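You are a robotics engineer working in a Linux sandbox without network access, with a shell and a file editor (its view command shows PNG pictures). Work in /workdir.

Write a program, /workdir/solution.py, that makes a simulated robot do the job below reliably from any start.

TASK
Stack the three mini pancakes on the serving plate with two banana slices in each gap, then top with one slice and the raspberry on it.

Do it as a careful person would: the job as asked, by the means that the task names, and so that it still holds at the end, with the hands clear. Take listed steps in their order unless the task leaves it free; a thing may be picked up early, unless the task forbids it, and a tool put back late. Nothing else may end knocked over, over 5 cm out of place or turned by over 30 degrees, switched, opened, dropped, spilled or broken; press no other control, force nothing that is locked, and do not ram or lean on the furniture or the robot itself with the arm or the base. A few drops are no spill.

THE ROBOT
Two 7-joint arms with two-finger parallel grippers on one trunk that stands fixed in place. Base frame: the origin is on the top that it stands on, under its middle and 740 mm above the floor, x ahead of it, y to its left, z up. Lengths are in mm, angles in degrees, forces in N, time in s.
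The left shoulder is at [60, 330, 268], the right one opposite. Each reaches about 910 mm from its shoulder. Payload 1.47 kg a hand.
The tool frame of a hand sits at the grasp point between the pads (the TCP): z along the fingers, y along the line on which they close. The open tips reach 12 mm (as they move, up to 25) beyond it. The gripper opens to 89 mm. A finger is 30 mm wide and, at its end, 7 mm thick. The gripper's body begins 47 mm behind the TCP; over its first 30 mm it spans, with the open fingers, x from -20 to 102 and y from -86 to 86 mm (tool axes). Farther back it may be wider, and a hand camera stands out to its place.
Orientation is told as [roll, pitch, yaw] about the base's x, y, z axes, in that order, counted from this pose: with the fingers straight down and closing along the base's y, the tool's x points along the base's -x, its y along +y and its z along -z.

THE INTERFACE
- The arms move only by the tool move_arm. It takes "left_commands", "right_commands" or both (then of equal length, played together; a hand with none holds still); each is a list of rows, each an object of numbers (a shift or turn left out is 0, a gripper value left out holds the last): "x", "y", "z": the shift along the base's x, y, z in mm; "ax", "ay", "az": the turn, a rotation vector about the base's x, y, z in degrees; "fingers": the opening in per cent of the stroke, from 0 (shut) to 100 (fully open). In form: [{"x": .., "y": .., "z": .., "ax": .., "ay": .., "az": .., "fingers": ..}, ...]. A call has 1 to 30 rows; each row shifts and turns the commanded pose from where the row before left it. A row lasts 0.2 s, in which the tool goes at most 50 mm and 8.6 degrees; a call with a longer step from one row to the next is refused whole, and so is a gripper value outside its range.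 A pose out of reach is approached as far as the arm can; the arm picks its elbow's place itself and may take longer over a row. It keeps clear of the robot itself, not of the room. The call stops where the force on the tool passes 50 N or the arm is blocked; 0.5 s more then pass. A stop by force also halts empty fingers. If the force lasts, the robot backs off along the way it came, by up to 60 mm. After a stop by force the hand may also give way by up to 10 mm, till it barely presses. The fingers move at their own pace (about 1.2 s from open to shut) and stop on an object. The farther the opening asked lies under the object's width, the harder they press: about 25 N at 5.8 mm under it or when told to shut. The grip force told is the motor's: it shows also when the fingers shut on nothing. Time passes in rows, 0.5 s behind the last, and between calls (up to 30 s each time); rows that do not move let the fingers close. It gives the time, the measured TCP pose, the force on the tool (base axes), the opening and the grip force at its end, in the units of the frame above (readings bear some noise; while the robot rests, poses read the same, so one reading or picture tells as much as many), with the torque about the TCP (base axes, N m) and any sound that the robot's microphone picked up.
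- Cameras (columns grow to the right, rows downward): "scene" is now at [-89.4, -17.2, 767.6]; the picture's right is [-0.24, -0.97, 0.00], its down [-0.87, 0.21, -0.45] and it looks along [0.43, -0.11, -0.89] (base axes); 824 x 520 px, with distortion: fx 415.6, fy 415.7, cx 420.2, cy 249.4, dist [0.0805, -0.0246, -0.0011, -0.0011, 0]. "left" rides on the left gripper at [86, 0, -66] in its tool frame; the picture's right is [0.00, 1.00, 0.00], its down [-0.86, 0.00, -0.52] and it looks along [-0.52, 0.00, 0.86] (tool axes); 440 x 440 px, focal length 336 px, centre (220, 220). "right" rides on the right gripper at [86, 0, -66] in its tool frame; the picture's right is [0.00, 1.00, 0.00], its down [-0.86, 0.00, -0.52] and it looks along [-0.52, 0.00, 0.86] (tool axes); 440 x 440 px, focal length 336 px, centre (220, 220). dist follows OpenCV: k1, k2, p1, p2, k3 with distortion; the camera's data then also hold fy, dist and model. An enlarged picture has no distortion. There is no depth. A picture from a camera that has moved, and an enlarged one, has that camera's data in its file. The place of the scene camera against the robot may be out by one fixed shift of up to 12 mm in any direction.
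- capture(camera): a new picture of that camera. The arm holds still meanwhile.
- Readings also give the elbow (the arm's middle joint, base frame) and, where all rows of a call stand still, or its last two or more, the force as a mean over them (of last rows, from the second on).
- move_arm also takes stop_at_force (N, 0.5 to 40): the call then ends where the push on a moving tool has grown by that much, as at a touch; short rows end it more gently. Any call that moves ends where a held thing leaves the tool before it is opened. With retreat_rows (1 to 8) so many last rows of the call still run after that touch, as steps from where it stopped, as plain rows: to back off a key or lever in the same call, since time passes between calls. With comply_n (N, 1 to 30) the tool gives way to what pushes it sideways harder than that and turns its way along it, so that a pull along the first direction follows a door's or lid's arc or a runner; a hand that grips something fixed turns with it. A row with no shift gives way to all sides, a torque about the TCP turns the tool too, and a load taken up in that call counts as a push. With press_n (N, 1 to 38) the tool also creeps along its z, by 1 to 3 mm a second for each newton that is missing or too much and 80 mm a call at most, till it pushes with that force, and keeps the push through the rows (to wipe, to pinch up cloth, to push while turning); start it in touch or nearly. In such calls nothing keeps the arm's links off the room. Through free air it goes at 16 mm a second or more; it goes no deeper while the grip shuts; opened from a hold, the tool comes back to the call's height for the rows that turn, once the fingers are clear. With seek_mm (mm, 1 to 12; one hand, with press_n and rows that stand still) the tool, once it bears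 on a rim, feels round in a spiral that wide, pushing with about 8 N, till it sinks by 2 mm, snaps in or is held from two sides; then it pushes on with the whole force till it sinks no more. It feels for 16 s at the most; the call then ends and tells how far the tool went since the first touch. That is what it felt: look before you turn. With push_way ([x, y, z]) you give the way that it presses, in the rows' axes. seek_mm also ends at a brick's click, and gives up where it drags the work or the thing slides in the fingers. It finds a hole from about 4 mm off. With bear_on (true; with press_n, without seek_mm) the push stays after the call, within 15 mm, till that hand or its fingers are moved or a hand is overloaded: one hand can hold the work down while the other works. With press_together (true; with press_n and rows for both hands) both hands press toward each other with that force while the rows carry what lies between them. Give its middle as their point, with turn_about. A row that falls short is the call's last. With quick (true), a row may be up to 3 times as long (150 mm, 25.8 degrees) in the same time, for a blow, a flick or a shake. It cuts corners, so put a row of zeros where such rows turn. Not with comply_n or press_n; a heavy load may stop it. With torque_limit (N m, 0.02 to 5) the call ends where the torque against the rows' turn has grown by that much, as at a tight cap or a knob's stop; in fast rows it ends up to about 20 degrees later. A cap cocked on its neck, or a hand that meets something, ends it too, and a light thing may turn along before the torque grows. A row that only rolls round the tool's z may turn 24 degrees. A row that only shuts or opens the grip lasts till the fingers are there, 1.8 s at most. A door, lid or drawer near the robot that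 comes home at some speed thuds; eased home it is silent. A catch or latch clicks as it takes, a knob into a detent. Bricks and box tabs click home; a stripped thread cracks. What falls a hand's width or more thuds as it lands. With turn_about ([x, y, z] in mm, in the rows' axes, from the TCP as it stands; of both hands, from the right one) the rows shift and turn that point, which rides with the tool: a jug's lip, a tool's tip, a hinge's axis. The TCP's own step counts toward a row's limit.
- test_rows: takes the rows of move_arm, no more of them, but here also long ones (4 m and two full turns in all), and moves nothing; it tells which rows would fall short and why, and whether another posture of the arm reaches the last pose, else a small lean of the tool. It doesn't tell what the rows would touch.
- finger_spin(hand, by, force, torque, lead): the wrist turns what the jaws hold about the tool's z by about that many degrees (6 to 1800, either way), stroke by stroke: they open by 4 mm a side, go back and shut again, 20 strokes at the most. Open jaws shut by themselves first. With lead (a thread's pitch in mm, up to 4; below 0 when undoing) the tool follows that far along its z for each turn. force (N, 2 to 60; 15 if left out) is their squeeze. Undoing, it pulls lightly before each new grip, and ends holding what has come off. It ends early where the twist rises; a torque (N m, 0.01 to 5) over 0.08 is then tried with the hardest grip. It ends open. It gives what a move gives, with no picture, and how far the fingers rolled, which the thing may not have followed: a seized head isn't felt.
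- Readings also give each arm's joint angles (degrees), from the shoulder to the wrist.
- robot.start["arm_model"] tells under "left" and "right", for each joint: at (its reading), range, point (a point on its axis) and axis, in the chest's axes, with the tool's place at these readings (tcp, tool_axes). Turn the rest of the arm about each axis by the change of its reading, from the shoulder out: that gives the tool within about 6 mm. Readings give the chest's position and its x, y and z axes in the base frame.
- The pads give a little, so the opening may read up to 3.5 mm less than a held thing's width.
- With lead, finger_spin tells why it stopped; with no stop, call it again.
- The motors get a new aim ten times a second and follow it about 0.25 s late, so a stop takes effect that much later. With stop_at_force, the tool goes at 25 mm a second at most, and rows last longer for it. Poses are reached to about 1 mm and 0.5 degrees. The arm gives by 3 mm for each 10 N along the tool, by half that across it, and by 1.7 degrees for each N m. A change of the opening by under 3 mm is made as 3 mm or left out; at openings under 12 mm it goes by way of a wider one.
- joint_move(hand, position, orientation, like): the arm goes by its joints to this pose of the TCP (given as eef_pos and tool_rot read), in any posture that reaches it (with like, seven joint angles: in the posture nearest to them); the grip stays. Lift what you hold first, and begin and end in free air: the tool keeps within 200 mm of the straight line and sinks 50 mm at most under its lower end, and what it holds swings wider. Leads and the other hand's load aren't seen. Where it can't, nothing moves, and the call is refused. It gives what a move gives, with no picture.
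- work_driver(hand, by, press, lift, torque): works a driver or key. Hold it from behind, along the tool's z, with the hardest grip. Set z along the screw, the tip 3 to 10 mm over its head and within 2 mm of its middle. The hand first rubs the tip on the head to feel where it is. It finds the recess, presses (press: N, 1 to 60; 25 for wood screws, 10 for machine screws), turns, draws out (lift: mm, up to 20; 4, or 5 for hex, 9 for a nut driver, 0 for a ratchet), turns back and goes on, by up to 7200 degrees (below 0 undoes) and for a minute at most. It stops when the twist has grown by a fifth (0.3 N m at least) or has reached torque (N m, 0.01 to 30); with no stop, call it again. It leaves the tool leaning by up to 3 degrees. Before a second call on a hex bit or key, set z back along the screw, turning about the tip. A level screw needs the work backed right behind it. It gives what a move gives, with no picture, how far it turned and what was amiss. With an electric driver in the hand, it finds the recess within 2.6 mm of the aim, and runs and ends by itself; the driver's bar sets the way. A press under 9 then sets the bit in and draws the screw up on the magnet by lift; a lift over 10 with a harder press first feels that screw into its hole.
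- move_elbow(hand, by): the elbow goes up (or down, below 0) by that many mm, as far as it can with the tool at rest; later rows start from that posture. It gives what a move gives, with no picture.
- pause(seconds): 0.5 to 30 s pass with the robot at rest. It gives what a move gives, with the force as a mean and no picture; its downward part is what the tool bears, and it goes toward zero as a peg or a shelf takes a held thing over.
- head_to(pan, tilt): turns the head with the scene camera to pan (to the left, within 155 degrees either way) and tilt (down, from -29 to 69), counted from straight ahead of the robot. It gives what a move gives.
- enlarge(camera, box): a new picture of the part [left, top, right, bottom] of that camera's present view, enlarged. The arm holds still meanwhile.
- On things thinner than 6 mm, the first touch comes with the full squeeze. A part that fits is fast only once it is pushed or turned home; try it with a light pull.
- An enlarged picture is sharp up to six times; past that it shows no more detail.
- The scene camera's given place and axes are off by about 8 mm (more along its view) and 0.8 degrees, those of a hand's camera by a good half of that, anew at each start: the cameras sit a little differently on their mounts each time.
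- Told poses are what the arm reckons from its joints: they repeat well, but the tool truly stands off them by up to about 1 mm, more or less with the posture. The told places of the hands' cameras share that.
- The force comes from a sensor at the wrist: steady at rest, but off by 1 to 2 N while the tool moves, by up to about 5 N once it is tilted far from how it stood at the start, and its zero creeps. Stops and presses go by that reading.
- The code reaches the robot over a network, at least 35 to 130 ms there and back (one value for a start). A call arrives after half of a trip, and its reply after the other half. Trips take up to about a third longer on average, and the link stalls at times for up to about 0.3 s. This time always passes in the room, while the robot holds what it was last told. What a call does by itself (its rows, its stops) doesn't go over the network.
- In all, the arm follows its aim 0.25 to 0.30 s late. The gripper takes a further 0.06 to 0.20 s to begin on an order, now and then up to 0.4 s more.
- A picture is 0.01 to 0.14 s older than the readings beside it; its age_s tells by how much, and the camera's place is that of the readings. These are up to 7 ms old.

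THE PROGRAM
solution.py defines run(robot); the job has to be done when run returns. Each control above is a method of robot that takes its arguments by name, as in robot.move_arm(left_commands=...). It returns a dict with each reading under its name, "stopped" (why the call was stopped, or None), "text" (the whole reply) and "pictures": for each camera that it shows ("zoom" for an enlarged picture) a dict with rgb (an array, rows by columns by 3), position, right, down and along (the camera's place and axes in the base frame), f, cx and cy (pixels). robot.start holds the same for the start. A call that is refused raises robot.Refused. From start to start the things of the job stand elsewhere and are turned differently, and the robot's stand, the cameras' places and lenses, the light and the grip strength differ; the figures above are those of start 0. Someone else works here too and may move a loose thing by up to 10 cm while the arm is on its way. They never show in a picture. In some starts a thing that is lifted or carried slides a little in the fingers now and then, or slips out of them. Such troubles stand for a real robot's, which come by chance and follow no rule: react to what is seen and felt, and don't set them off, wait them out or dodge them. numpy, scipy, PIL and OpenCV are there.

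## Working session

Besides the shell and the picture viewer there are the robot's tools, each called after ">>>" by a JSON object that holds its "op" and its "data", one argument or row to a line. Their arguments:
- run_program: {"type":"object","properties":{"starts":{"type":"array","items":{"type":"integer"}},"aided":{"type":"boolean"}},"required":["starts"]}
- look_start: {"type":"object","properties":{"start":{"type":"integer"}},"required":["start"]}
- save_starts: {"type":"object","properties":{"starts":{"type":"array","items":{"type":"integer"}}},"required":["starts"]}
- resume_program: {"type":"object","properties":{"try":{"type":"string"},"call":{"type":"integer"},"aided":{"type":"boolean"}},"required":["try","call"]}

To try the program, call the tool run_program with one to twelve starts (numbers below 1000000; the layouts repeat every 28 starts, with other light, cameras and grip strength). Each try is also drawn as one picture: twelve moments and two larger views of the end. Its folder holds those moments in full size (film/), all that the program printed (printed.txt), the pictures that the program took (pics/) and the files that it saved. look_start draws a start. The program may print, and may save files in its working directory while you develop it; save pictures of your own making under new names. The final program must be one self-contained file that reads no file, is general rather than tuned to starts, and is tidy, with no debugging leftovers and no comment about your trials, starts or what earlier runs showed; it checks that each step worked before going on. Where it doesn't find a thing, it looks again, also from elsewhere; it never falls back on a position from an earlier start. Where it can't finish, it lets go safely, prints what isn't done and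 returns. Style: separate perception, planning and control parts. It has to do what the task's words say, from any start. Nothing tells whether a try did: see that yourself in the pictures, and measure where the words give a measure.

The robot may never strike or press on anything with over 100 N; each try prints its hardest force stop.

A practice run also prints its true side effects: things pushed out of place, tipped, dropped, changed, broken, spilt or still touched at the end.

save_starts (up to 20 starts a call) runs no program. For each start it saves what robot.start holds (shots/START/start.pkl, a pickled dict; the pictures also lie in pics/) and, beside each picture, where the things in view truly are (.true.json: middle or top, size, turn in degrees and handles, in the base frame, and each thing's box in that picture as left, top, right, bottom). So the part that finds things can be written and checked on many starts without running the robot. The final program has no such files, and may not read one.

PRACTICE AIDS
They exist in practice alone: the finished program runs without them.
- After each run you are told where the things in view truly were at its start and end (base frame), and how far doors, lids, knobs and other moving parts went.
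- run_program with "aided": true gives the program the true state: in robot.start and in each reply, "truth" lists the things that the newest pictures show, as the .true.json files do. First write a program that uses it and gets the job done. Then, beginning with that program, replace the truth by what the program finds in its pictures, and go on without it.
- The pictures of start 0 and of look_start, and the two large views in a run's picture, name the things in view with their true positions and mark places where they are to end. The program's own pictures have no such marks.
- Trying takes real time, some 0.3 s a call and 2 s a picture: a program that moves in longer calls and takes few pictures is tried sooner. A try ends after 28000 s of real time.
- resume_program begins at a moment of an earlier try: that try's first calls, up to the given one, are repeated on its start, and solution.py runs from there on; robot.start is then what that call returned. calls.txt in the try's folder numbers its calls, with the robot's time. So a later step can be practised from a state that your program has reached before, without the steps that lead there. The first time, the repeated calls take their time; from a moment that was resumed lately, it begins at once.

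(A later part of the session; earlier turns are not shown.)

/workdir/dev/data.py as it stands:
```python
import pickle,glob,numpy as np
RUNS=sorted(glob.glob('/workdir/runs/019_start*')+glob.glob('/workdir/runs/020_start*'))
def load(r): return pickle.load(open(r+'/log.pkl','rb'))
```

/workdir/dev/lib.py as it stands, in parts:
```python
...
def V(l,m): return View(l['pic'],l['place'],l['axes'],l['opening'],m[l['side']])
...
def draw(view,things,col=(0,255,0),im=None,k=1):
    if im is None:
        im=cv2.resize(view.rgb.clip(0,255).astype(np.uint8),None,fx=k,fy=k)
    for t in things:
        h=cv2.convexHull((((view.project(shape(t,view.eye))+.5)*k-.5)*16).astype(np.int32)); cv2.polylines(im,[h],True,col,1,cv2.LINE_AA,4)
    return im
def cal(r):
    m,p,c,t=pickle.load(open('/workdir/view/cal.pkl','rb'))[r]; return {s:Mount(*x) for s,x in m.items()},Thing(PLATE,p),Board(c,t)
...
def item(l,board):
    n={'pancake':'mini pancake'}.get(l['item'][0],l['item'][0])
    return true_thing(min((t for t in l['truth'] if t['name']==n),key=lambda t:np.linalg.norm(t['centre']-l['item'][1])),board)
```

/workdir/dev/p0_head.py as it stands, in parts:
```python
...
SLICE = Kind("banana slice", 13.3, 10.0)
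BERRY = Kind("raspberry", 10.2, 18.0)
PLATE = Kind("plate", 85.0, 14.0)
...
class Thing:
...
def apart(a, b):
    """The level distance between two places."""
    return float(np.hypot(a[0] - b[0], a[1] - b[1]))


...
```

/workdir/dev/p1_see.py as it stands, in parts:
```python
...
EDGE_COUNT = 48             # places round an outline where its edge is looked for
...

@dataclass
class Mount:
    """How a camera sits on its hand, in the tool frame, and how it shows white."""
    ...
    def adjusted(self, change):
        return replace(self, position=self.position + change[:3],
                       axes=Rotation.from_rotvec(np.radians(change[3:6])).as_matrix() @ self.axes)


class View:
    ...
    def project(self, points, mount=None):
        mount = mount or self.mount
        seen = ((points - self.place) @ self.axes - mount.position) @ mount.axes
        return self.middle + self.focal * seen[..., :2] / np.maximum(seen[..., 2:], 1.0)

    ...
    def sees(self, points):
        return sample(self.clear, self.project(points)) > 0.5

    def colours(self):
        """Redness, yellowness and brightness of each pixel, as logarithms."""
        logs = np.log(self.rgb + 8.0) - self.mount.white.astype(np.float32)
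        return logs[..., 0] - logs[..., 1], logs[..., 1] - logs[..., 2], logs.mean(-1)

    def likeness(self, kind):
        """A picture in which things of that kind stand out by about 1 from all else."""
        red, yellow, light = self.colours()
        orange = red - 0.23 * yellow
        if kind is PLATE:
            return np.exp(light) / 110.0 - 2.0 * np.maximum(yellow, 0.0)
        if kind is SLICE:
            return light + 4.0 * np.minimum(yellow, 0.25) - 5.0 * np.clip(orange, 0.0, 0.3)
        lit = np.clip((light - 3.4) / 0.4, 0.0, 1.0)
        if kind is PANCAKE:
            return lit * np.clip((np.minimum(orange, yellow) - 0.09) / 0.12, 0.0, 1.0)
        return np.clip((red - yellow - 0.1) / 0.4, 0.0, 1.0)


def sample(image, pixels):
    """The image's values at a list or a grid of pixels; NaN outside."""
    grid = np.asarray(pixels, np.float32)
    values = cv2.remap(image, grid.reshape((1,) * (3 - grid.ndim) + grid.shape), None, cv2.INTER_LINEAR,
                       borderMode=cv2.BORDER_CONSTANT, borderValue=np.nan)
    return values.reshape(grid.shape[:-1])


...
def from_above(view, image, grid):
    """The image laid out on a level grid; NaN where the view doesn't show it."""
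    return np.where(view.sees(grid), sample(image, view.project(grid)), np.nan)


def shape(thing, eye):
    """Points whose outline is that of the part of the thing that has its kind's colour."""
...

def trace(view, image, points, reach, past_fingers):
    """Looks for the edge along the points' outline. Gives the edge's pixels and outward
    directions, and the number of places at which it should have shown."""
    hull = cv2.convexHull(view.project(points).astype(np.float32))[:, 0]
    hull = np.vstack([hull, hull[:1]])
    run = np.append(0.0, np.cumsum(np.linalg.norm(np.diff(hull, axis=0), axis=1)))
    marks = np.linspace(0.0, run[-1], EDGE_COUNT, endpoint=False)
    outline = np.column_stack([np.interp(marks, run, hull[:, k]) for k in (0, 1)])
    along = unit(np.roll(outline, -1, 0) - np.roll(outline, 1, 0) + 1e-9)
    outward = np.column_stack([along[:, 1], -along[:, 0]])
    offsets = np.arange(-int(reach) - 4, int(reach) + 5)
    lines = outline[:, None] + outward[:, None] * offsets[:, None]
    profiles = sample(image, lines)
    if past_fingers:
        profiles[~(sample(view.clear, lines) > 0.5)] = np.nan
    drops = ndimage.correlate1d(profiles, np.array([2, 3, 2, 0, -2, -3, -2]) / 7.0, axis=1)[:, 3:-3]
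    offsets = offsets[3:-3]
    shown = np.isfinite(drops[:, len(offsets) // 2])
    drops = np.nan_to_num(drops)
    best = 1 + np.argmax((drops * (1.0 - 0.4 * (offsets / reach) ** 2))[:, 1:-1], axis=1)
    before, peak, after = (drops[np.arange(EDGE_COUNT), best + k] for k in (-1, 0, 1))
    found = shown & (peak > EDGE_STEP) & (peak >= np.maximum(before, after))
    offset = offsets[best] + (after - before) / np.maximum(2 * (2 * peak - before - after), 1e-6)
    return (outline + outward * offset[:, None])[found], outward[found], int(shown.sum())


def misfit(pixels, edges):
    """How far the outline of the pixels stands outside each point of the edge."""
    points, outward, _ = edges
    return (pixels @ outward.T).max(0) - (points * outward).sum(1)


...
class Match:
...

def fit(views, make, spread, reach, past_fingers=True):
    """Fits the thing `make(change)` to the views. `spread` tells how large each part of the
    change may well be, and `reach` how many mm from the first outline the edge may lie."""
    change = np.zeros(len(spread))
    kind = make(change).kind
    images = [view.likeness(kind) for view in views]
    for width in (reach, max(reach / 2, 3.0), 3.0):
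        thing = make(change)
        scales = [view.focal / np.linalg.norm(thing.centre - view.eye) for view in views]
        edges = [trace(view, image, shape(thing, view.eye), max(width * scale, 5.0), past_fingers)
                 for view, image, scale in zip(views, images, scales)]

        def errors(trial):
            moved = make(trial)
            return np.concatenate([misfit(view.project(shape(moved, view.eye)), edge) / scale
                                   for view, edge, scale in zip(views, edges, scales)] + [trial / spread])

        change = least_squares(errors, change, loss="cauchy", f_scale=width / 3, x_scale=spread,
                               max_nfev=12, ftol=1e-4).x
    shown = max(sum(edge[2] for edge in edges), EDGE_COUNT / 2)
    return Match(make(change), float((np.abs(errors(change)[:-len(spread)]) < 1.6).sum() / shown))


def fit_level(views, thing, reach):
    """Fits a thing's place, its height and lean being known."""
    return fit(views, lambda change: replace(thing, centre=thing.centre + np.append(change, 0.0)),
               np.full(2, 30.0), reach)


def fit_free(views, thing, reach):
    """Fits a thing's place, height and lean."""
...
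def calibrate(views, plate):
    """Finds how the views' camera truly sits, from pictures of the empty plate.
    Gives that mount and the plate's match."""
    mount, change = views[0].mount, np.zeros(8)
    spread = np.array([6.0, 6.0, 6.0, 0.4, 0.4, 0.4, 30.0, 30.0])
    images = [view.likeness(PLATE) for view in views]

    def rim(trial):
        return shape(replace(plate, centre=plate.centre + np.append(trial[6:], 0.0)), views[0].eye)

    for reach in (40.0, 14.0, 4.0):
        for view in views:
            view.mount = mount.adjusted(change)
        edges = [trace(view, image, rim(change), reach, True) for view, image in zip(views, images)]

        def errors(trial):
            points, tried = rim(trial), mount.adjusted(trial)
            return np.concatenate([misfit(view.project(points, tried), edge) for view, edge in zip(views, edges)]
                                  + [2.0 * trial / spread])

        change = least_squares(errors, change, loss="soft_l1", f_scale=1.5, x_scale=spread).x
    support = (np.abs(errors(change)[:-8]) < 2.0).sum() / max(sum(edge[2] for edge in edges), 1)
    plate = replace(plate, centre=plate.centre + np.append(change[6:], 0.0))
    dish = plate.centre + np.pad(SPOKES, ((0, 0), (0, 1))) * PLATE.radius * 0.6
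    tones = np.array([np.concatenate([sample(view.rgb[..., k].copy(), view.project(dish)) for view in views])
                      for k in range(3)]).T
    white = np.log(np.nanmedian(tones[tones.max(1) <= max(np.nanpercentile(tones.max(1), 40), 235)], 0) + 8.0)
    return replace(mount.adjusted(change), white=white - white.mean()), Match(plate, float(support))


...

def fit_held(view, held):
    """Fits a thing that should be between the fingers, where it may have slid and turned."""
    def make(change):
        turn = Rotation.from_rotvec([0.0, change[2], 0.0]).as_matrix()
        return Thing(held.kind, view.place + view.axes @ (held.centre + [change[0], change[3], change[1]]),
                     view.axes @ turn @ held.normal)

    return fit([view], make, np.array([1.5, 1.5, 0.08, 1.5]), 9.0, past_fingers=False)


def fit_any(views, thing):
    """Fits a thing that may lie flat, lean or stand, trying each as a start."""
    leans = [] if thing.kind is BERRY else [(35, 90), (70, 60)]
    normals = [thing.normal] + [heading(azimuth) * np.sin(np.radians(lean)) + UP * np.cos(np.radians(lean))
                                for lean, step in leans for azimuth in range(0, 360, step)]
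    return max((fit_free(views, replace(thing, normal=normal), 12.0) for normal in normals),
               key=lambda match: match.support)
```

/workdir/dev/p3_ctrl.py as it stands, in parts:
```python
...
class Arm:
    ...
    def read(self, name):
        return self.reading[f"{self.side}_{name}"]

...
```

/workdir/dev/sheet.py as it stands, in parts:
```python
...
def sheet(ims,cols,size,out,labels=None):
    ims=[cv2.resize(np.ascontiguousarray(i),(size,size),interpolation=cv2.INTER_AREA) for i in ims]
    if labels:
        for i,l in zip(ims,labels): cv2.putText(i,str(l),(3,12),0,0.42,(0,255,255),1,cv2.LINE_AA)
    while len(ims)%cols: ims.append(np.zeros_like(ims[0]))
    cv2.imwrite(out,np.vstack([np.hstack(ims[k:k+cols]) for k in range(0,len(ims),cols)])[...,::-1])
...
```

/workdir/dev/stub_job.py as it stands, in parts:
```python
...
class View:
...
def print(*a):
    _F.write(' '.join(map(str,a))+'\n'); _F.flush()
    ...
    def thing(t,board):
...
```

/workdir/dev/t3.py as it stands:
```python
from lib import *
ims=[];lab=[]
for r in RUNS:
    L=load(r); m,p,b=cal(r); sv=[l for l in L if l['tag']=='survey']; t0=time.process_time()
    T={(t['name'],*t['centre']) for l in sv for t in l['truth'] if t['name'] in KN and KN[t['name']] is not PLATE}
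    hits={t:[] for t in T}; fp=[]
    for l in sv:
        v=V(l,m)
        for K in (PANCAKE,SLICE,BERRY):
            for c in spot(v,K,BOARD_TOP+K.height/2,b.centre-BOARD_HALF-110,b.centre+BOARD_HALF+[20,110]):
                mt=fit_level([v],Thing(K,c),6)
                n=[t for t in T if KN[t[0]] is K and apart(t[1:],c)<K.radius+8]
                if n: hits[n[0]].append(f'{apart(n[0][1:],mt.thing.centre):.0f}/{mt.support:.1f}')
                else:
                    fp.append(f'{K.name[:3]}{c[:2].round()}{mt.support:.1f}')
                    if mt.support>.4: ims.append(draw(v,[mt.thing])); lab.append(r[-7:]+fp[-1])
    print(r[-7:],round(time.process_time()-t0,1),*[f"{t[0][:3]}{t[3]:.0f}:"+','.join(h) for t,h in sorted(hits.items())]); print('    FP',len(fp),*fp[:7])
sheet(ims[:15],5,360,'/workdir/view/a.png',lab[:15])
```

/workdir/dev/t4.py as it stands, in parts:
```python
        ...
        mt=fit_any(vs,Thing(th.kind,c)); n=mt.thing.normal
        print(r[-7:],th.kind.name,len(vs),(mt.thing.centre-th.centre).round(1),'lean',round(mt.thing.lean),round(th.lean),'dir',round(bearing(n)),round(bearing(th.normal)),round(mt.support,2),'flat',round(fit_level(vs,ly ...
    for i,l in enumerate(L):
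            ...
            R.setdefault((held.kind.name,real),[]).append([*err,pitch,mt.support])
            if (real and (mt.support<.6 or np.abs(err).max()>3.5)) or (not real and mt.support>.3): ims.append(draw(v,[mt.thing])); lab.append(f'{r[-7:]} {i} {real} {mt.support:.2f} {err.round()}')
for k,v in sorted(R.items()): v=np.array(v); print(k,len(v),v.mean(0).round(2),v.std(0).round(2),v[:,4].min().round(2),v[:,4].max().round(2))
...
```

View /workdir/view/a.png

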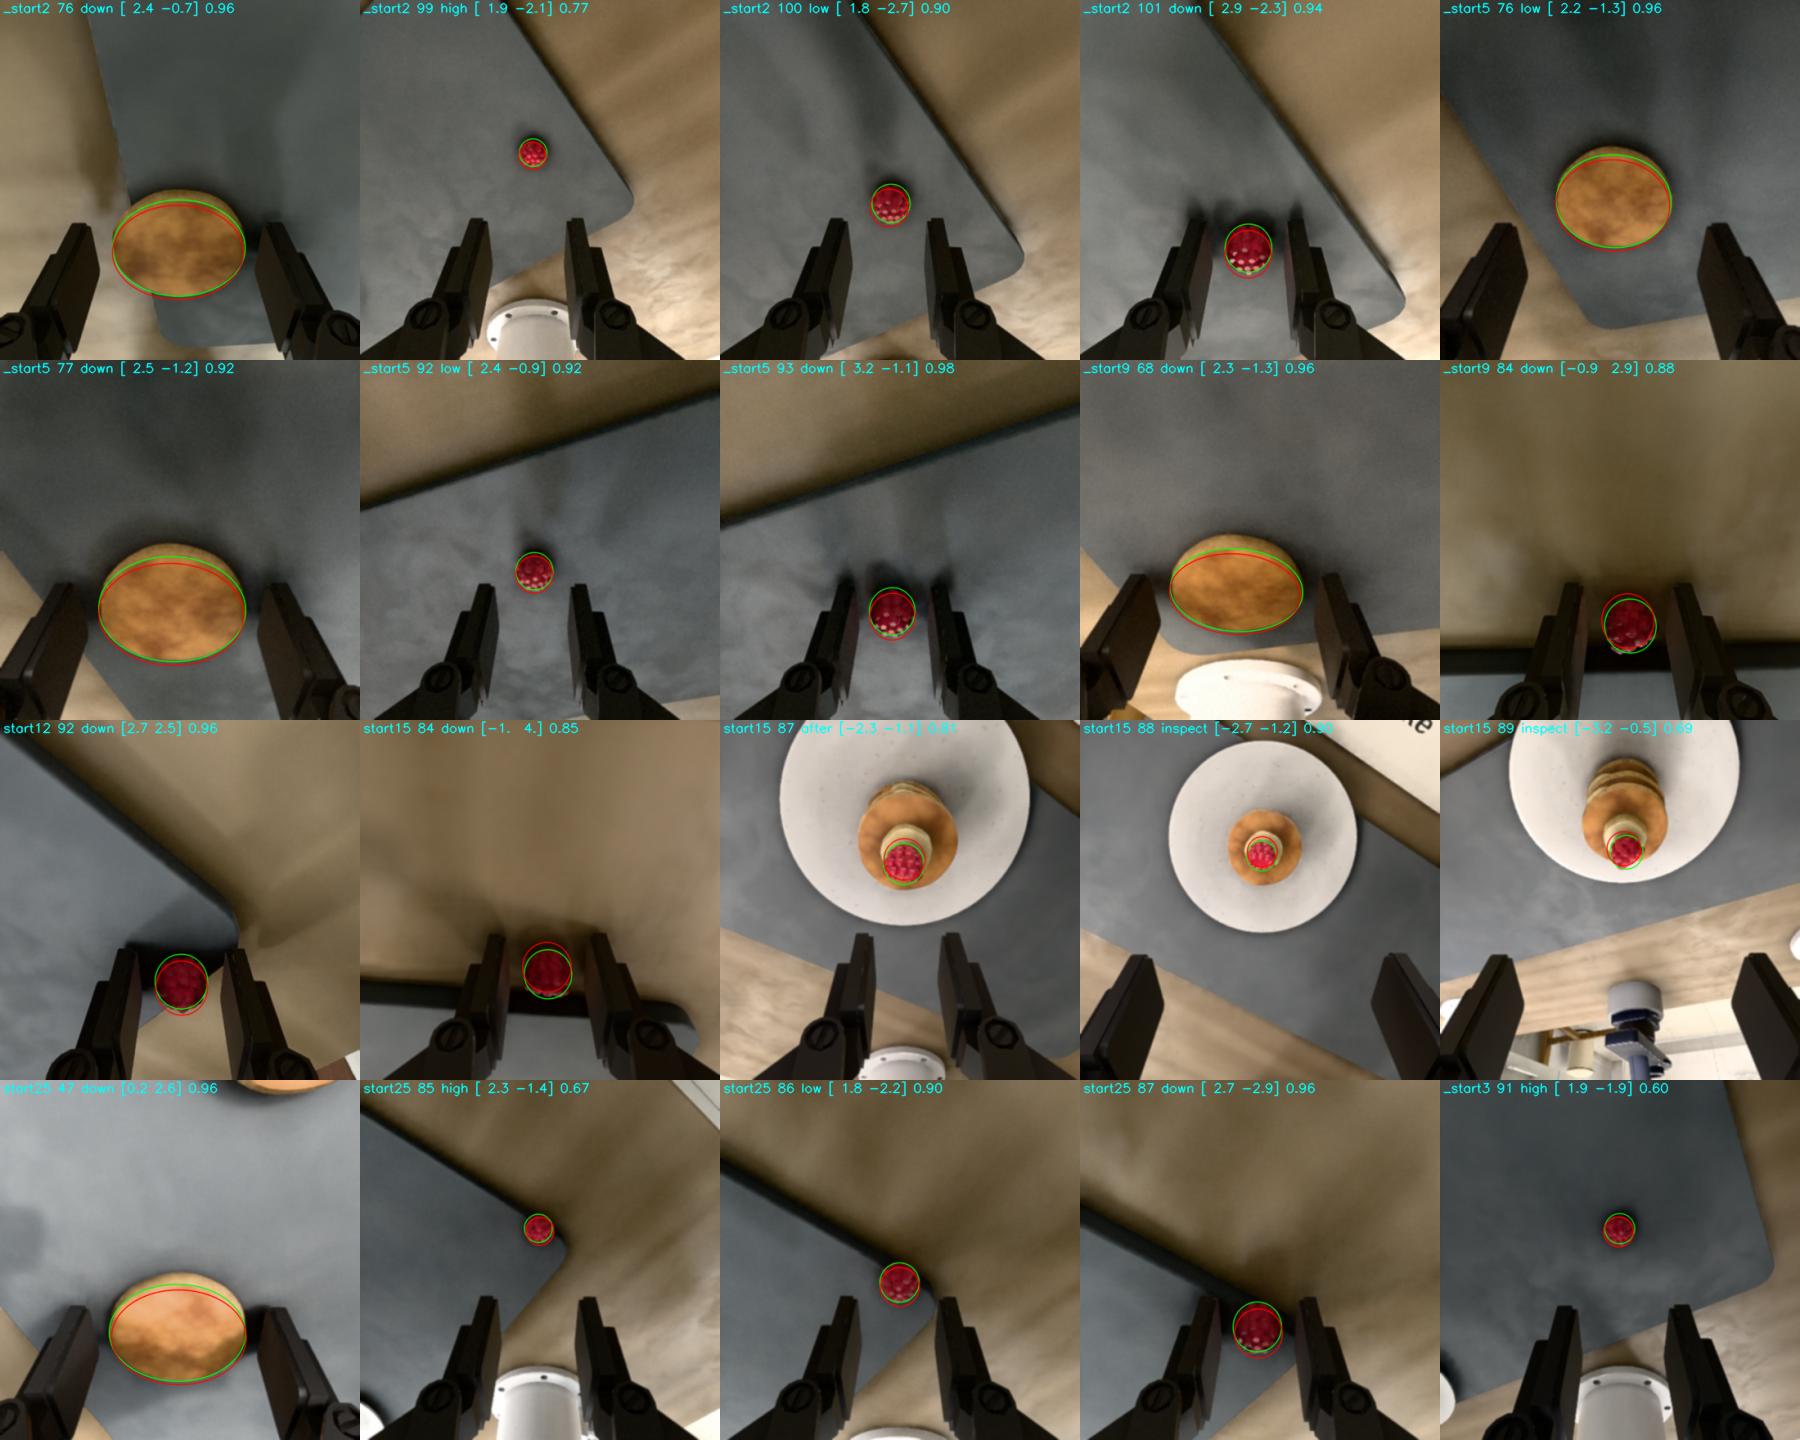

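View /workdir/view/b.png

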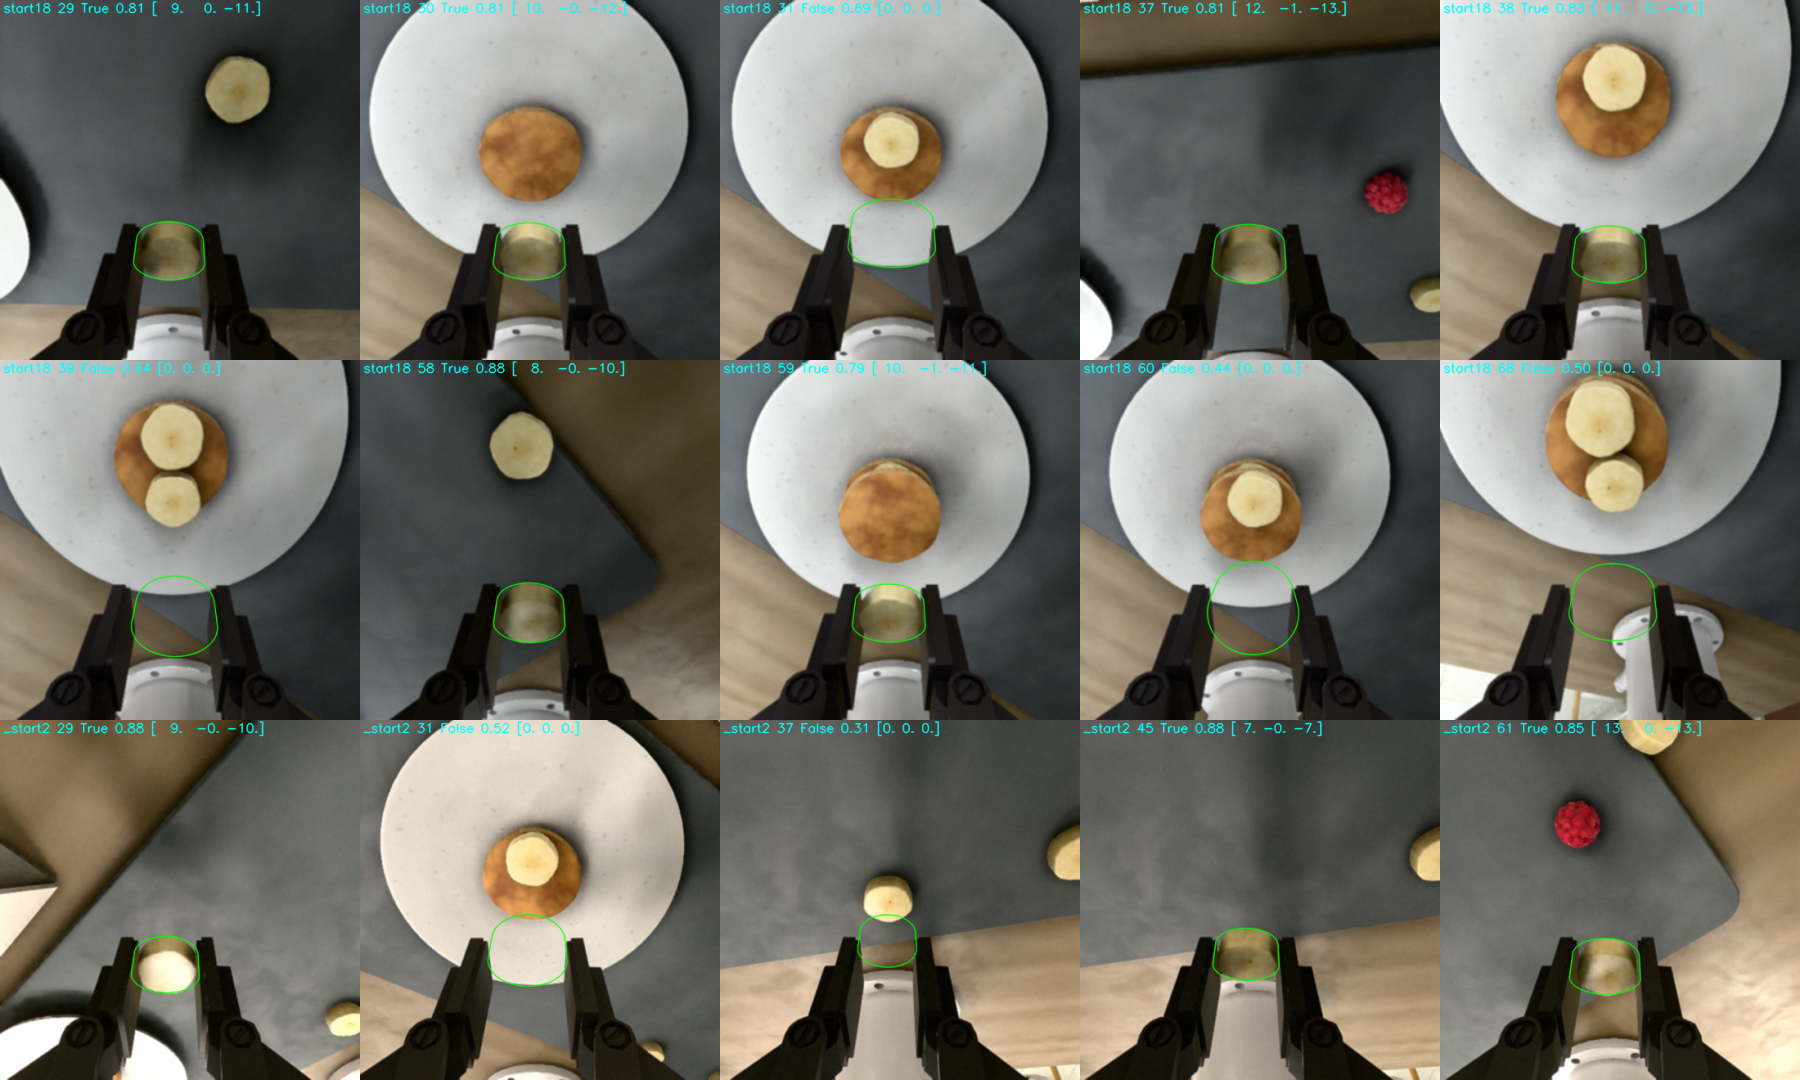

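```bash
cd /workdir/dev; python3 - <<'E'
s=open('p1_see.py').read()
s=s.replace("def trace(view, image, points, reach, past_fingers):","def trace(view, image, points, reach):").replace('''    if past_fingers:
        profiles[~(sample(view.clear, lines) > 0.5)] = np.nan
''','''    profiles[~(sample(view.clear, lines) > 0.5)] = np.nan
''').replace("def fit(views, make, spread, reach, past_fingers=True):","def fit(views, make, spread, reach):").replace(", 5.0), past_fingers)",", 5.0))").replace("reach, True)","reach)")
a=s.index('def fit_held'); b=s.index('def fit_any')
s=s[:a]+'''def fit_held(view, held):
    """Fits a thing that should be between the fingers, where it may have slid and turned."""
    def make(change):
        turn = Rotation.from_rotvec([0.0, change[2], 0.0]).as_matrix()
        return Thing(held.kind, view.place + view.axes @ (held.centre + np.append(change[:2], 0.0)),
                     view.axes @ turn @ held.normal)

    return fit([view], make, np.array([6.0, 0.5, 0.1]), 8.0)


'''+s[b:]
s=s.replace('''    shown = max(sum(edge[2] for edge in edges), EDGE_COUNT / 2)
    return Match(make(change), float((np.abs(errors(change)[:-len(spread)]) < 1.3).sum() / shown))
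'''.replace('1.3','1.6'),'''    thing = make(change)
    near = np.abs(errors(change)[:-len(spread)]) < max(1.6, 3.0 / max(scales))
    shown = max(sum(edge[2] for edge in edges), EDGE_COUNT / 3)
    return Match(thing, float(near.sum() / shown) if any(has_colour(view, thing) for view in views) else 0.0)
''')
s=s.replace('''@dataclass
class Match:''','''def has_colour(view, thing):
    """Whether the view shows the kind's colour inside the thing's outline."""
    inside = (shape(thing, view.eye) - thing.centre) * 0.6 + thing.centre
    shares = sample(view.coloured(thing.kind).astype(np.float32), view.project(inside[view.sees(inside)][None]))
    return shares.size > 20 and shares.mean() > 0.5


@dataclass
class Match:''')
s=s.replace('''        return np.clip((red - yellow - 0.1) / 0.4, 0.0, 1.0)
''','''        return np.clip((red - yellow - 0.1) / 0.4, 0.0, 1.0)

    def coloured(self, kind):
        """The pixels whose colour a thing of that kind can have."""
        if kind is SLICE:
            red, yellow, _ = self.colours()
            return (yellow > 0.05) & (red - 0.23 * yellow < 0.085)
        return self.likeness(kind) > 0.4
''')
s=s.replace('''    if kind is SLICE:
        red, yellow, _ = view.colours()
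        patches &= from_above(view, np.minimum(yellow - 0.05, 0.08 - red + 0.23 * yellow), grid) > 0
''','''    patches &= from_above(view, view.coloured(kind).astype(np.float32), grid) > 0.5
''')
s=s.replace('''    grid = np.asarray(pixels, np.float32)
''','''    grid = np.asarray(pixels, np.float32)
    if not grid.size:
        return np.zeros(grid.shape[:-1])
''').replace("inside[view.sees(inside)][None]","inside[view.sees(inside)]")
open('p1_see.py','w').write(s)
s=open('t3.py').read().replace("sheet(ims[:15]","ims and sheet(ims[:15]").replace("*fp[:7]","*sorted(fp,key=lambda f:f[-3:])[-4:]").replace("f'{apart(n[0][1:],mt.thing.centre):.0f}/{mt.support:.1f}'","f'{mt.support:.1f}'"); open('t3.py','w').write(s)
s=open('t4.py').read().replace("        print(r[-7:],th.kind.name,len(vs)","        if 'start18' in r: ims+=[draw(v,[th],(255,0,0),draw(v,[mt.thing],k=3),k=3)[330:750,450:870] for v in vs]; lab+=['']*3\n        print(r[-7:],th.kind.name,len(vs)").replace("mt.support>.3","mt.support>.4"); open('t4.py','w').write(s)
E
python3 t3.py & python3 t4.py > /tmp/t4.txt; wait; cat /tmp/t4.txt
```

```text
start18 4.1 ban19:0.8,0.9 ban19:0.9,0.8,0.9 ban19:0.8,0.9 ban19:0.9,0.9 ban13:0.5 min20:1.0,0.9 min20:0.9,0.9,0.9,0.8 min20:1.0,0.9,1.0 ras23:0.6,0.5
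    FP 5 ban[ 105. -383.]0.1 ban[ 406. -136.]0.2 ban[ 138. -375.]0.2 ban[ 195. -523.]0.4
_start2 3.7 ban19:0.8,0.9 ban19:0.9,1.0 ban12:0.8 ban19:0.9,0.9 ban19:0.9,0.9 min20:0.9,1.0,0.9 min20:1.0,0.9,0.9 min20:0.9,0.9,1.0,1.0 ras23:0.8,0.8
    FP 22 ban[160. -29.]0.5 ban[162. 160.]0.5 ban[ 168. -496.]0.5 ban[ 228. -528.]0.6
_start5 4.9 ban19:0.8,0.9 ban19:0.9,1.0 ban19:0.9,0.9,0.9,0.9 ban19:0.9 ban19:0.8,0.9 min20:0.9,0.9,0.8,1.0 min16:0.6,0.6,0.7 min20:0.9,0.8,0.9 ras23:0.6,0.6
    FP 49 ban[ 197. -246.]0.3 ban[ 196. -267.]0.3 ban[ 124. -383.]0.4 ban[412. 286.]0.5
_start9 3.9 ban19:0.9,0.9 ban19:0.9,0.9 ban19:0.9,1.0 ban19:1.0,1.0 ban19:0.9,0.9 min20:0.9,0.8,0.9,1.0 min20:0.9,0.9,0.9 min20:0.8,0.9,0.8,0.9 ras8:1.0
    FP 18 ban[ 137. -278.]0.2 ban[ 189. -513.]0.3 ban[ 215. -511.]0.4 ban[ 233. -508.]0.5
start12 4.0 ban19:0.9,0.9,0.8 ban19:0.9,0.9,0.9 ban13:0.5,0.0,0.9,1.0 ban19:0.9,0.9,1.0 ban19:1.0,1.0,0.9 min20:0.9 min20:1.0,0.9 min20:0.8 ras23:0.7,0.7,0.7
    FP 37 ban[ 189. -170.]0.3 ban[197. 205.]0.3 ban[ 187. -256.]0.3 ban[ 189. -144.]0.4
start15 4.1 ban19:1.0,0.8,1.0 ban19:0.8,0.9,1.0 ban19:0.9,0.8 ban19:0.9,0.9 ban19:1.0,0.8,1.0 min20:1.0,1.0,0.9,0.9 min20:0.9,1.0 min20:1.0,0.9,1.0 ras8:1.0,0.9
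    FP 23 ban[181. 174.]0.3 ban[ 192. -319.]0.3 ban[ 367. -487.]0.3 ban[187. 322.]0.6
start18 4.1 ban19:0.9,0.9 ban19:0.9,0.9,0.9 ban19:1.0,0.9 ban19:0.9,0.9 ban13:0.5 min20:0.9,0.9 min20:0.9,0.0,1.0,0.7 min20:0.9,0.9,1.0 ras23:0.6,0.6
    FP 7 ban[ 139. -373.]0.2 ban[131. 279.]0.3 ban[ 142. -341.]0.4 ban[ 199. -523.]0.5
start25 3.2 ban19:0.9,0.9,0.9 ban19:1.0,0.9 ban19:0.9,1.0 ban19:0.9,0.9 ban19:0.9,0.9 min20:0.9,1.0,1.0,0.9 min20:0.9,0.9,0.9,0.9 min20:0.9,0.8,0.9 ras23:1.0,0.9
    FP 4 ban[ 170. -522.]0.0 ban[ 103. -397.]0.0 ban[ 157. -157.]0.0 ban[ 146. -275.]0.0
_start3 3.1 ban13:0.7 ban19:0.9,0.9 ban19:0.9 ban19:0.9,0.9 ban19:0.9,1.0 min20:0.9,1.0,0.9 min20:0.9,0.9,1.0 min20:0.9,1.0,0.9 ras23:0.6,0.6
    FP 4 ban[205. 331.]0.0 ban[144. 290.]0.0 ban[ 109. -264.]0.0 ban[421.  30.]0.2
_start7 3.5 ban19:0.8 ban19:0.9,0.9,0.9 ban12:0.9 ban19:0.9,0.9 ban19:0.9,1.0 min20:0.9,1.0,1.0,1.0 min16:0.3,0.5,0.8 min20:0.9,0.9,0.9,1.0 ras23:0.9,0.8
    FP 9 ban[148. 343.]0.1 ban[ 409. -119.]0.1 ban[ 410. -211.]0.2 ban[172. 337.]0.3
_start2 banana slice 3 [0.3 0.5 0. ] lean 41 41 dir -88 -90 0.95 flat 0.56 0.7
_start5 pancake 3 [ 0.8 -0.4  0.2] lean 23 23 dir 88 89 0.92 flat 0.45 0.6
start12 banana slice 3 [0.3 0.  0.4] lean 44 44 dir -92 -90 0.98 flat 0.58 0.7
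start18 banana slice 3 [0.6 0.6 6. ] lean 90 90 dir 90 -90 0.81 flat 0.33 0.7
_start3 banana slice 3 [-0.4  0.6  0.9] lean 50 50 dir -86 -90 0.96 flat 0.69 0.6
_start7 pancake 5 [0.3 0.3 0.2] lean 26 24 dir 88 90 0.93 flat 0.42 0.9
('banana slice', False) 60 [0.   0.   0.   3.58 0.03] [0.   0.   0.   7.17 0.11] 0.0 0.44
('banana slice', np.True_) 108 [-0.33 -0.05  0.08  1.8   0.93] [1.09 0.63 0.42 1.54 0.08] 0.62 1.0
('pancake', False) 31 [0.  0.  0.  0.1 0. ] [0.   0.   0.   0.37 0.  ] 0.0 0.0
('pancake', np.True_) 63 [ 0.75  0.21 -0.08  2.55  0.95] [0.54 0.45 0.42 0.49 0.05] 0.81 1.0
('raspberry', False) 9 [0. 0. 0. 0. 0.] [0. 0. 0. 0. 0.] 0.0 0.0
('raspberry', np.True_) 18 [1.6  0.11 0.09 0.   0.96] [2.04 0.61 0.45 0.   0.04] 0.86 1.0
8
```

View /workdir/view/b.png

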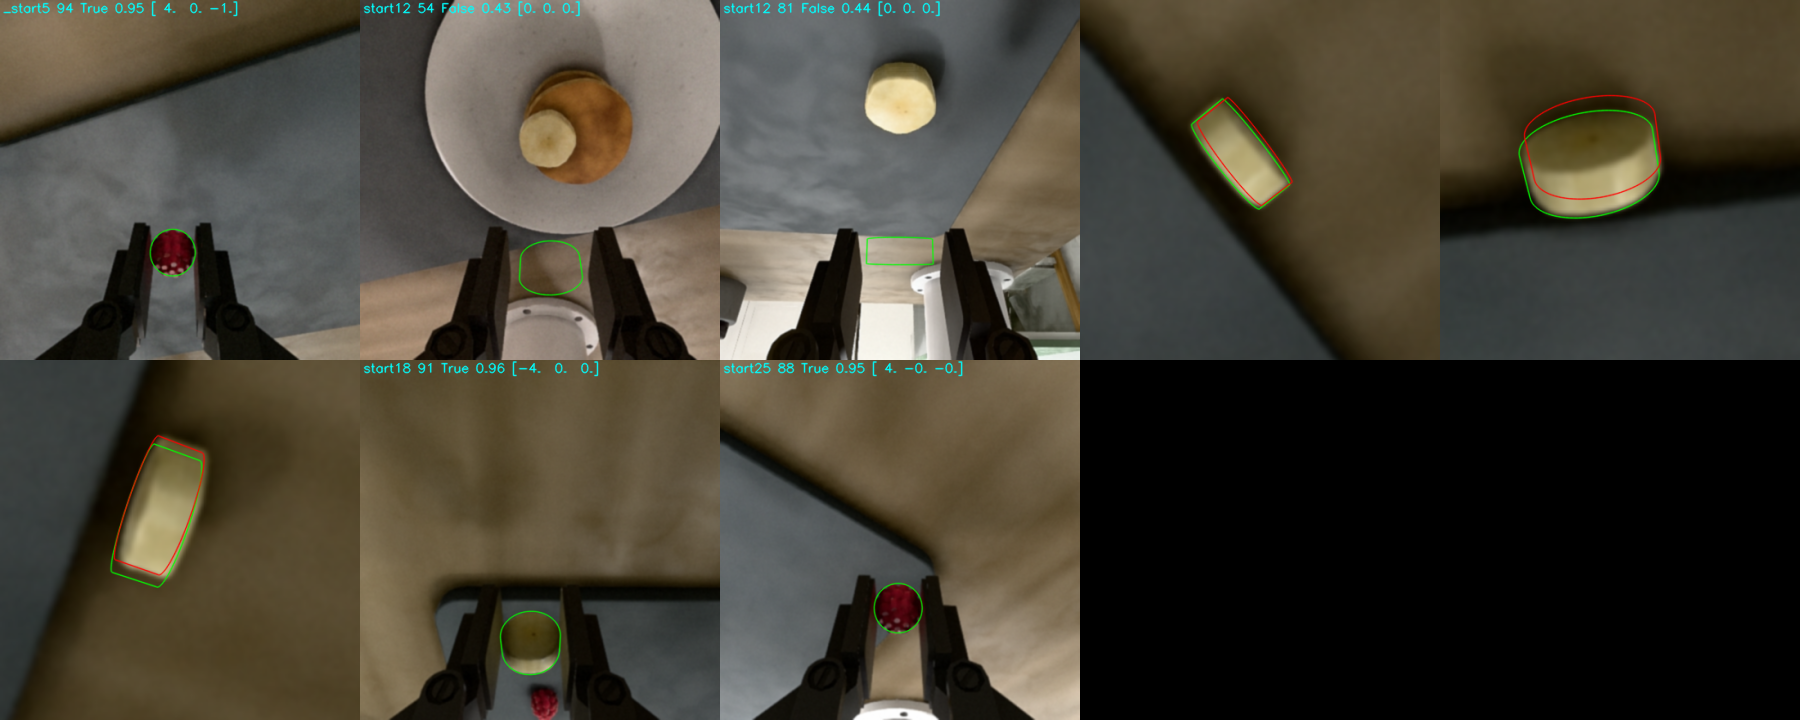

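```bash
cd /workdir/dev; cat > t5.py <<'E'
from lib import *
for r in RUNS:
    L=load(r); m,p,b=cal(r)
    for side in ('right','left'):
        obs=[]
        for i,l in enumerate(L):
            if l['side']!=side: continue
            v=V(l,m)
            if l['tag']=='calib': th=Thing(PLATE,np.array([t for t in l['truth'] if t['name']=='serving plate'][0]['centre'],float))
            elif l['tag'] in('high','low','down','inspect','side'):
                th=item(l,b)
                if th.kind is BERRY: continue
            else: continue
            mt=fit_free([v],th,8) if th.lean else fit_level([v],th,8)
            obs.append((i,l['tag'],v,th,trace(v,v.likeness(th.kind),shape(mt.thing,v.eye),5),l))
        def res(x,per=False):
            mm=m[side].adjusted(x); o=[misfit(v.project(shape(th,v.eye),mm),e)*np.linalg.norm(th.centre-v.eye)/v.focal for _,_,v,th,e,_ in obs]
            return o if per else np.concatenate(o)
        x=least_squares(res,np.zeros(6),loss='soft_l1').x
        print(r[-7:],side,x.round(2),res(0*x).std().round(2),res(x).std().round(2),'calib',[round(float(np.sqrt((o**2).mean())),2) for o,q in zip(res(0*x,True),obs) if q[1]=='calib'])
        if r.endswith('020_start18') and side=='right':
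            print([(q[0],q[1][:2],round(float(np.sqrt((o**2).mean())),1)) for o,q in zip(res(x,True),obs)])
E
python3 t5.py; grep "lowered\|   set" ../runs/020_start18/log.txt | cut -c1-130
```

```text
start18 right [ 1.55  0.73  1.26  0.15 -0.26 -0.1 ] 1.08 0.64 calib [0.71, 0.66, 1.48, 0.7, 0.33, 0.53]
start18 left [-0.93  0.1  -0.53  0.11  0.17 -0.24] 0.64 0.45 calib [0.1, 0.26, 0.25, 0.27, 0.14, 0.48]
_start2 right [ 0.04  0.7   0.08  0.14 -0.05  0.14] 0.56 0.55 calib [0.38, 0.43, 0.46, 0.44, 0.36, 0.52]
_start2 left [-0.81 -0.41 -0.61 -0.14  0.12  0.02] 0.64 0.47 calib [0.49, 0.3, 0.51, 0.65, 0.6, 0.21]
_start5 right [-0.55  0.53 -0.22  0.08  0.12  0.11] 0.48 0.45 calib [0.18, 0.24, 0.33, 0.1, 0.39, 0.26]
_start5 left [-0.64 -1.22 -0.42  0.11  0.08 -0.99] 0.79 0.61 calib [0.45, 0.57, 0.38, 0.2, 0.56, 0.41]
_start9 right [ 0.1  -0.44  0.05  0.14 -0.03 -0.56] 0.49 0.47 calib [0.37, 0.24, 0.54, 0.23, 0.36, 0.52]
_start9 left [-0.16 -0.68 -0.31 -0.04  0.02 -0.05] 0.7 0.58 calib [0.6, 0.41, 0.76, 0.3, 0.44, 0.64]
start12 right [ 0.13  0.39 -0.11  0.04 -0.01  0.35] 0.49 0.45 calib [0.72, 0.48, 1.04, 0.7, 0.42]
start12 left [-0.19  0.89 -0.16 -0.02  0.04  0.63] 0.57 0.55 calib [0.43, 0.21, 0.48, 0.36, 0.2, 0.23]
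start15 right [ 0.46 -0.33  0.43 -0.14 -0.04  0.28] 0.61 0.45 calib [0.35, 0.51, 0.47, 0.36, 0.31, 0.46]
start15 left [-0.57 -0.47 -0.37 -0.15  0.13  0.23] 0.6 0.5 calib [0.34, 0.27, 0.19, 0.43, 0.23, 0.28]
start18 right [ 2.11 -0.39  1.55  0.08 -0.36 -0.62] 1.31 0.76 calib [0.77, 0.8, 1.45, 0.35, 0.27, 0.64]
[(12, 'ca', 0.7), (13, 'ca', 1.4), (14, 'ca', 1.0), (15, 'ca', 0.5), (16, 'ca', 0.3), (17, 'ca', 0.6), (26, 'hi', 0.8), (27, 'lo', 0.7), (28, 'hi', 0.6), (29, 'hi', 0.5), (30, 'lo', 0.5), (31, 'do', 0.7), (35, 'in', 0.7), (36, 'in', 0.6), (37, 'hi', 0.8), (38, 'lo', 0.3), (39, 'do', 0.2), (43, 'in', 0.5), (44, 'in', 1.2), (45, 'hi', 0.7), (46, 'lo', 0.3), (47, 'do', 0.3), (51, 'in', 1.0), (52, 'in', 1.0), (61, 'hi', 0.7), (62, 'lo', 0.4), (63, 'do', 0.3), (67, 'in', 0.5), (68, 'in', 0.4), (69, 'hi', 0.8), (70, 'lo', 0.4), (71, 'do', 0.3), (75, 'in', 0.6), (76, 'in', 0.8), (85, 'si', 1.1), (86, 'si', 1.7), (87, 'si', 0.9), (88, 'hi', 1.3), (89, 'lo', 1.0), (90, 'do', 0.8), (94, 'hi', 0.7), (95, 'lo', 0.6), (96, 'do', 0.4), (100, 'in', 0.9), (101, 'in', 0.7)]
start18 left [-0.38  0.23 -0.17  0.05  0.05  0.07] 0.54 0.5 calib [0.19, 0.32, 0.16, 0.24, 0.14, 0.22]
start25 right [-0.59  0.14 -0.09  0.18  0.08 -0.54] 0.62 0.49 calib [0.53, 0.39, 0.47, 0.38, 0.37, 0.31]
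start25 left [-0.25  0.45 -0.48  0.    0.12  0.33] 0.87 0.84 calib [0.4, 0.38, 0.49, 0.37, 0.55, 0.27]
_start3 right [ 0.18 -1.37  0.21 -0.53 -0.01  0.49] 0.77 0.51 calib [0.38, 0.42, 0.36, 0.64, 0.47, 0.26]
_start3 left [ 0.3   0.45 -0.32 -0.13  0.13  0.57] 0.82 0.66 calib [0.98, 1.09, 1.03, 1.0, 0.89, 1.15]
_start7 right [-0.19 -0.2  -0.08  0.01  0.05 -0.21] 0.54 0.54 calib [0.17, 0.1, 0.18, 0.07, 0.16, 0.17]
_start7 left [-0.89  0.42 -0.5   0.02  0.21  0.19] 0.56 0.48 calib [0.23, 0.19, 0.24, 0.12, 0.12, 0.42]
   lowered 0.5 [ 0.2 -0.3  0.4] [-0.3, 0.1, 0.2] None [50.5, -1.8, 16.8, 156.9, 1.2, 24.8, -1.0]
   set 0.9 [0.  0.9 0.2] [-0.1, -0.1, 0.1] None [55.9, 26.2, 13.9, 116.1, -9.9, 38.6, 6.8]
   lowered 0.8 [-0.2 -0.5 -0.7] [0.0, -0.1, 0.0] None [57.4, -93.1, -82.5, 174.4, -67.3, 106.3, 52.6]
   set 0.8 [-0.8  0.1  0.1] [0.3, -0.4, 0.1] None [130.1, -76.6, -84.7, 145.7, -62.3, 94.2, 52.6]
   lowered 0.6 [ 0.3  0.1 -0.5] [0.2, 0.1, 0.3] None [65.5, -95.5, -85.6, 163.6, -87.4, 96.4, 54.3]
   set 0.2 [ 0.2 -0.1  0.1] [0.2, 0.0, 0.3] None [108.1, -86.9, -79.4, 167.4, -78.9, 89.3, 52.9]
   lowered 0.6 [ 0.2 -0.5  0.3] [0.3, -0.1, -0.1] None [65.3, -94.7, -85.3, 163.5, -86.8, 95.9, 54.2]
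   set 0.2 [ 0.1 -0.1  0.1] [0.2, -0.2, 0.2] None [107.6, -86.2, -79.2, 167.5, -78.5, 88.6, 52.3]
   lowered 0.5 [ 0.2 -0.5 -0. ] [0.0, 0.0, 0.4] None [39.6, -14.2, 15.8, 169.8, 9.9, 24.3, -7.0]
   set 1.0 [ 0.3 -0.6 -0.8] [0.3, 0.1, 0.7] None [49.9, 25.0, 20.5, 115.0, -12.6, 42.2, 8.3]
   lowered 0.3 [-0.2 -0.2 -0.1] [0.3, 0.0, 0.0] None [18.4, -93.1, -84.5, 171.2, -85.0, 94.0, 51.9]
   set 0.9 [-0.1  0.6 -0.7] [0.5, 0.2, -0.1] None [110.0, -70.1, -74.3, 162.1, -69.1, 75.8, 49.6]
   lowered 0.4 [ 0.2 -0.1 -0.4] [0.1, 0.2, 0.0] None [42.2, -89.0, -85.2, 150.6, -77.1, 97.1, 55.0]
   set 1.2 [-0.6 -0.4 -0.9] [0.3, -0.2, 0.2] None [114.0, -71.5, -74.2, 159.5, -61.4, 84.7, 49.8]
   lowered 0.5 [ 0.3 -0.4 -0.1] [0.0, -0.1, 0.0] None [8.7, -34.5, 3.0, 180.5, 1.9, 53.7, -0.9]
   set 0.9 [-0.5 -0.1 -0.8] [-0.1, 0.3, -0.1] None [43.3, 33.5, 25.3, 97.5, -0.5, 66.6, 42.7]
   lowered 0.5 [-0.1 -0.3  0.4] [0.4, 0.1, 0.1] None [48.0, -85.6, -88.8, 146.4, -86.7, 87.0, 104.3]
   set 0.9 [-0.4 -0.1  0.8] [0.0, 0.1, 0.9] None [-13.7, -95.3, -113.4, 169.9, -77.7, 63.3, -57.1]
   lowered 0.8 [ 0.7  0.1 -0.3] [0.1, -0.1, -0.1] None [1.8, -23.9, -48.5, 170.9, -37.0, 31.0, 24.9]
   set 0.8 [-0.1  0.  -0.8] [0.0, 0.1, -0.3] None [57.0, -33.8, -17.5, 169.7, -13.8, 43.6, 9.8]
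   lowered 0.8 [ 0.5 -0.4 -0.5] [0.3, 0.2, 0.3] None [27.2, -19.5, -56.9, 166.0, -34.6, 29.6, 24.1]
   set 1.0 [ 0.1  0.3 -1. ] [0.2, 0.1, 0.1] None [62.3, -36.2, -23.3, 168.1, -18.2, 47.6, 13.6]
```

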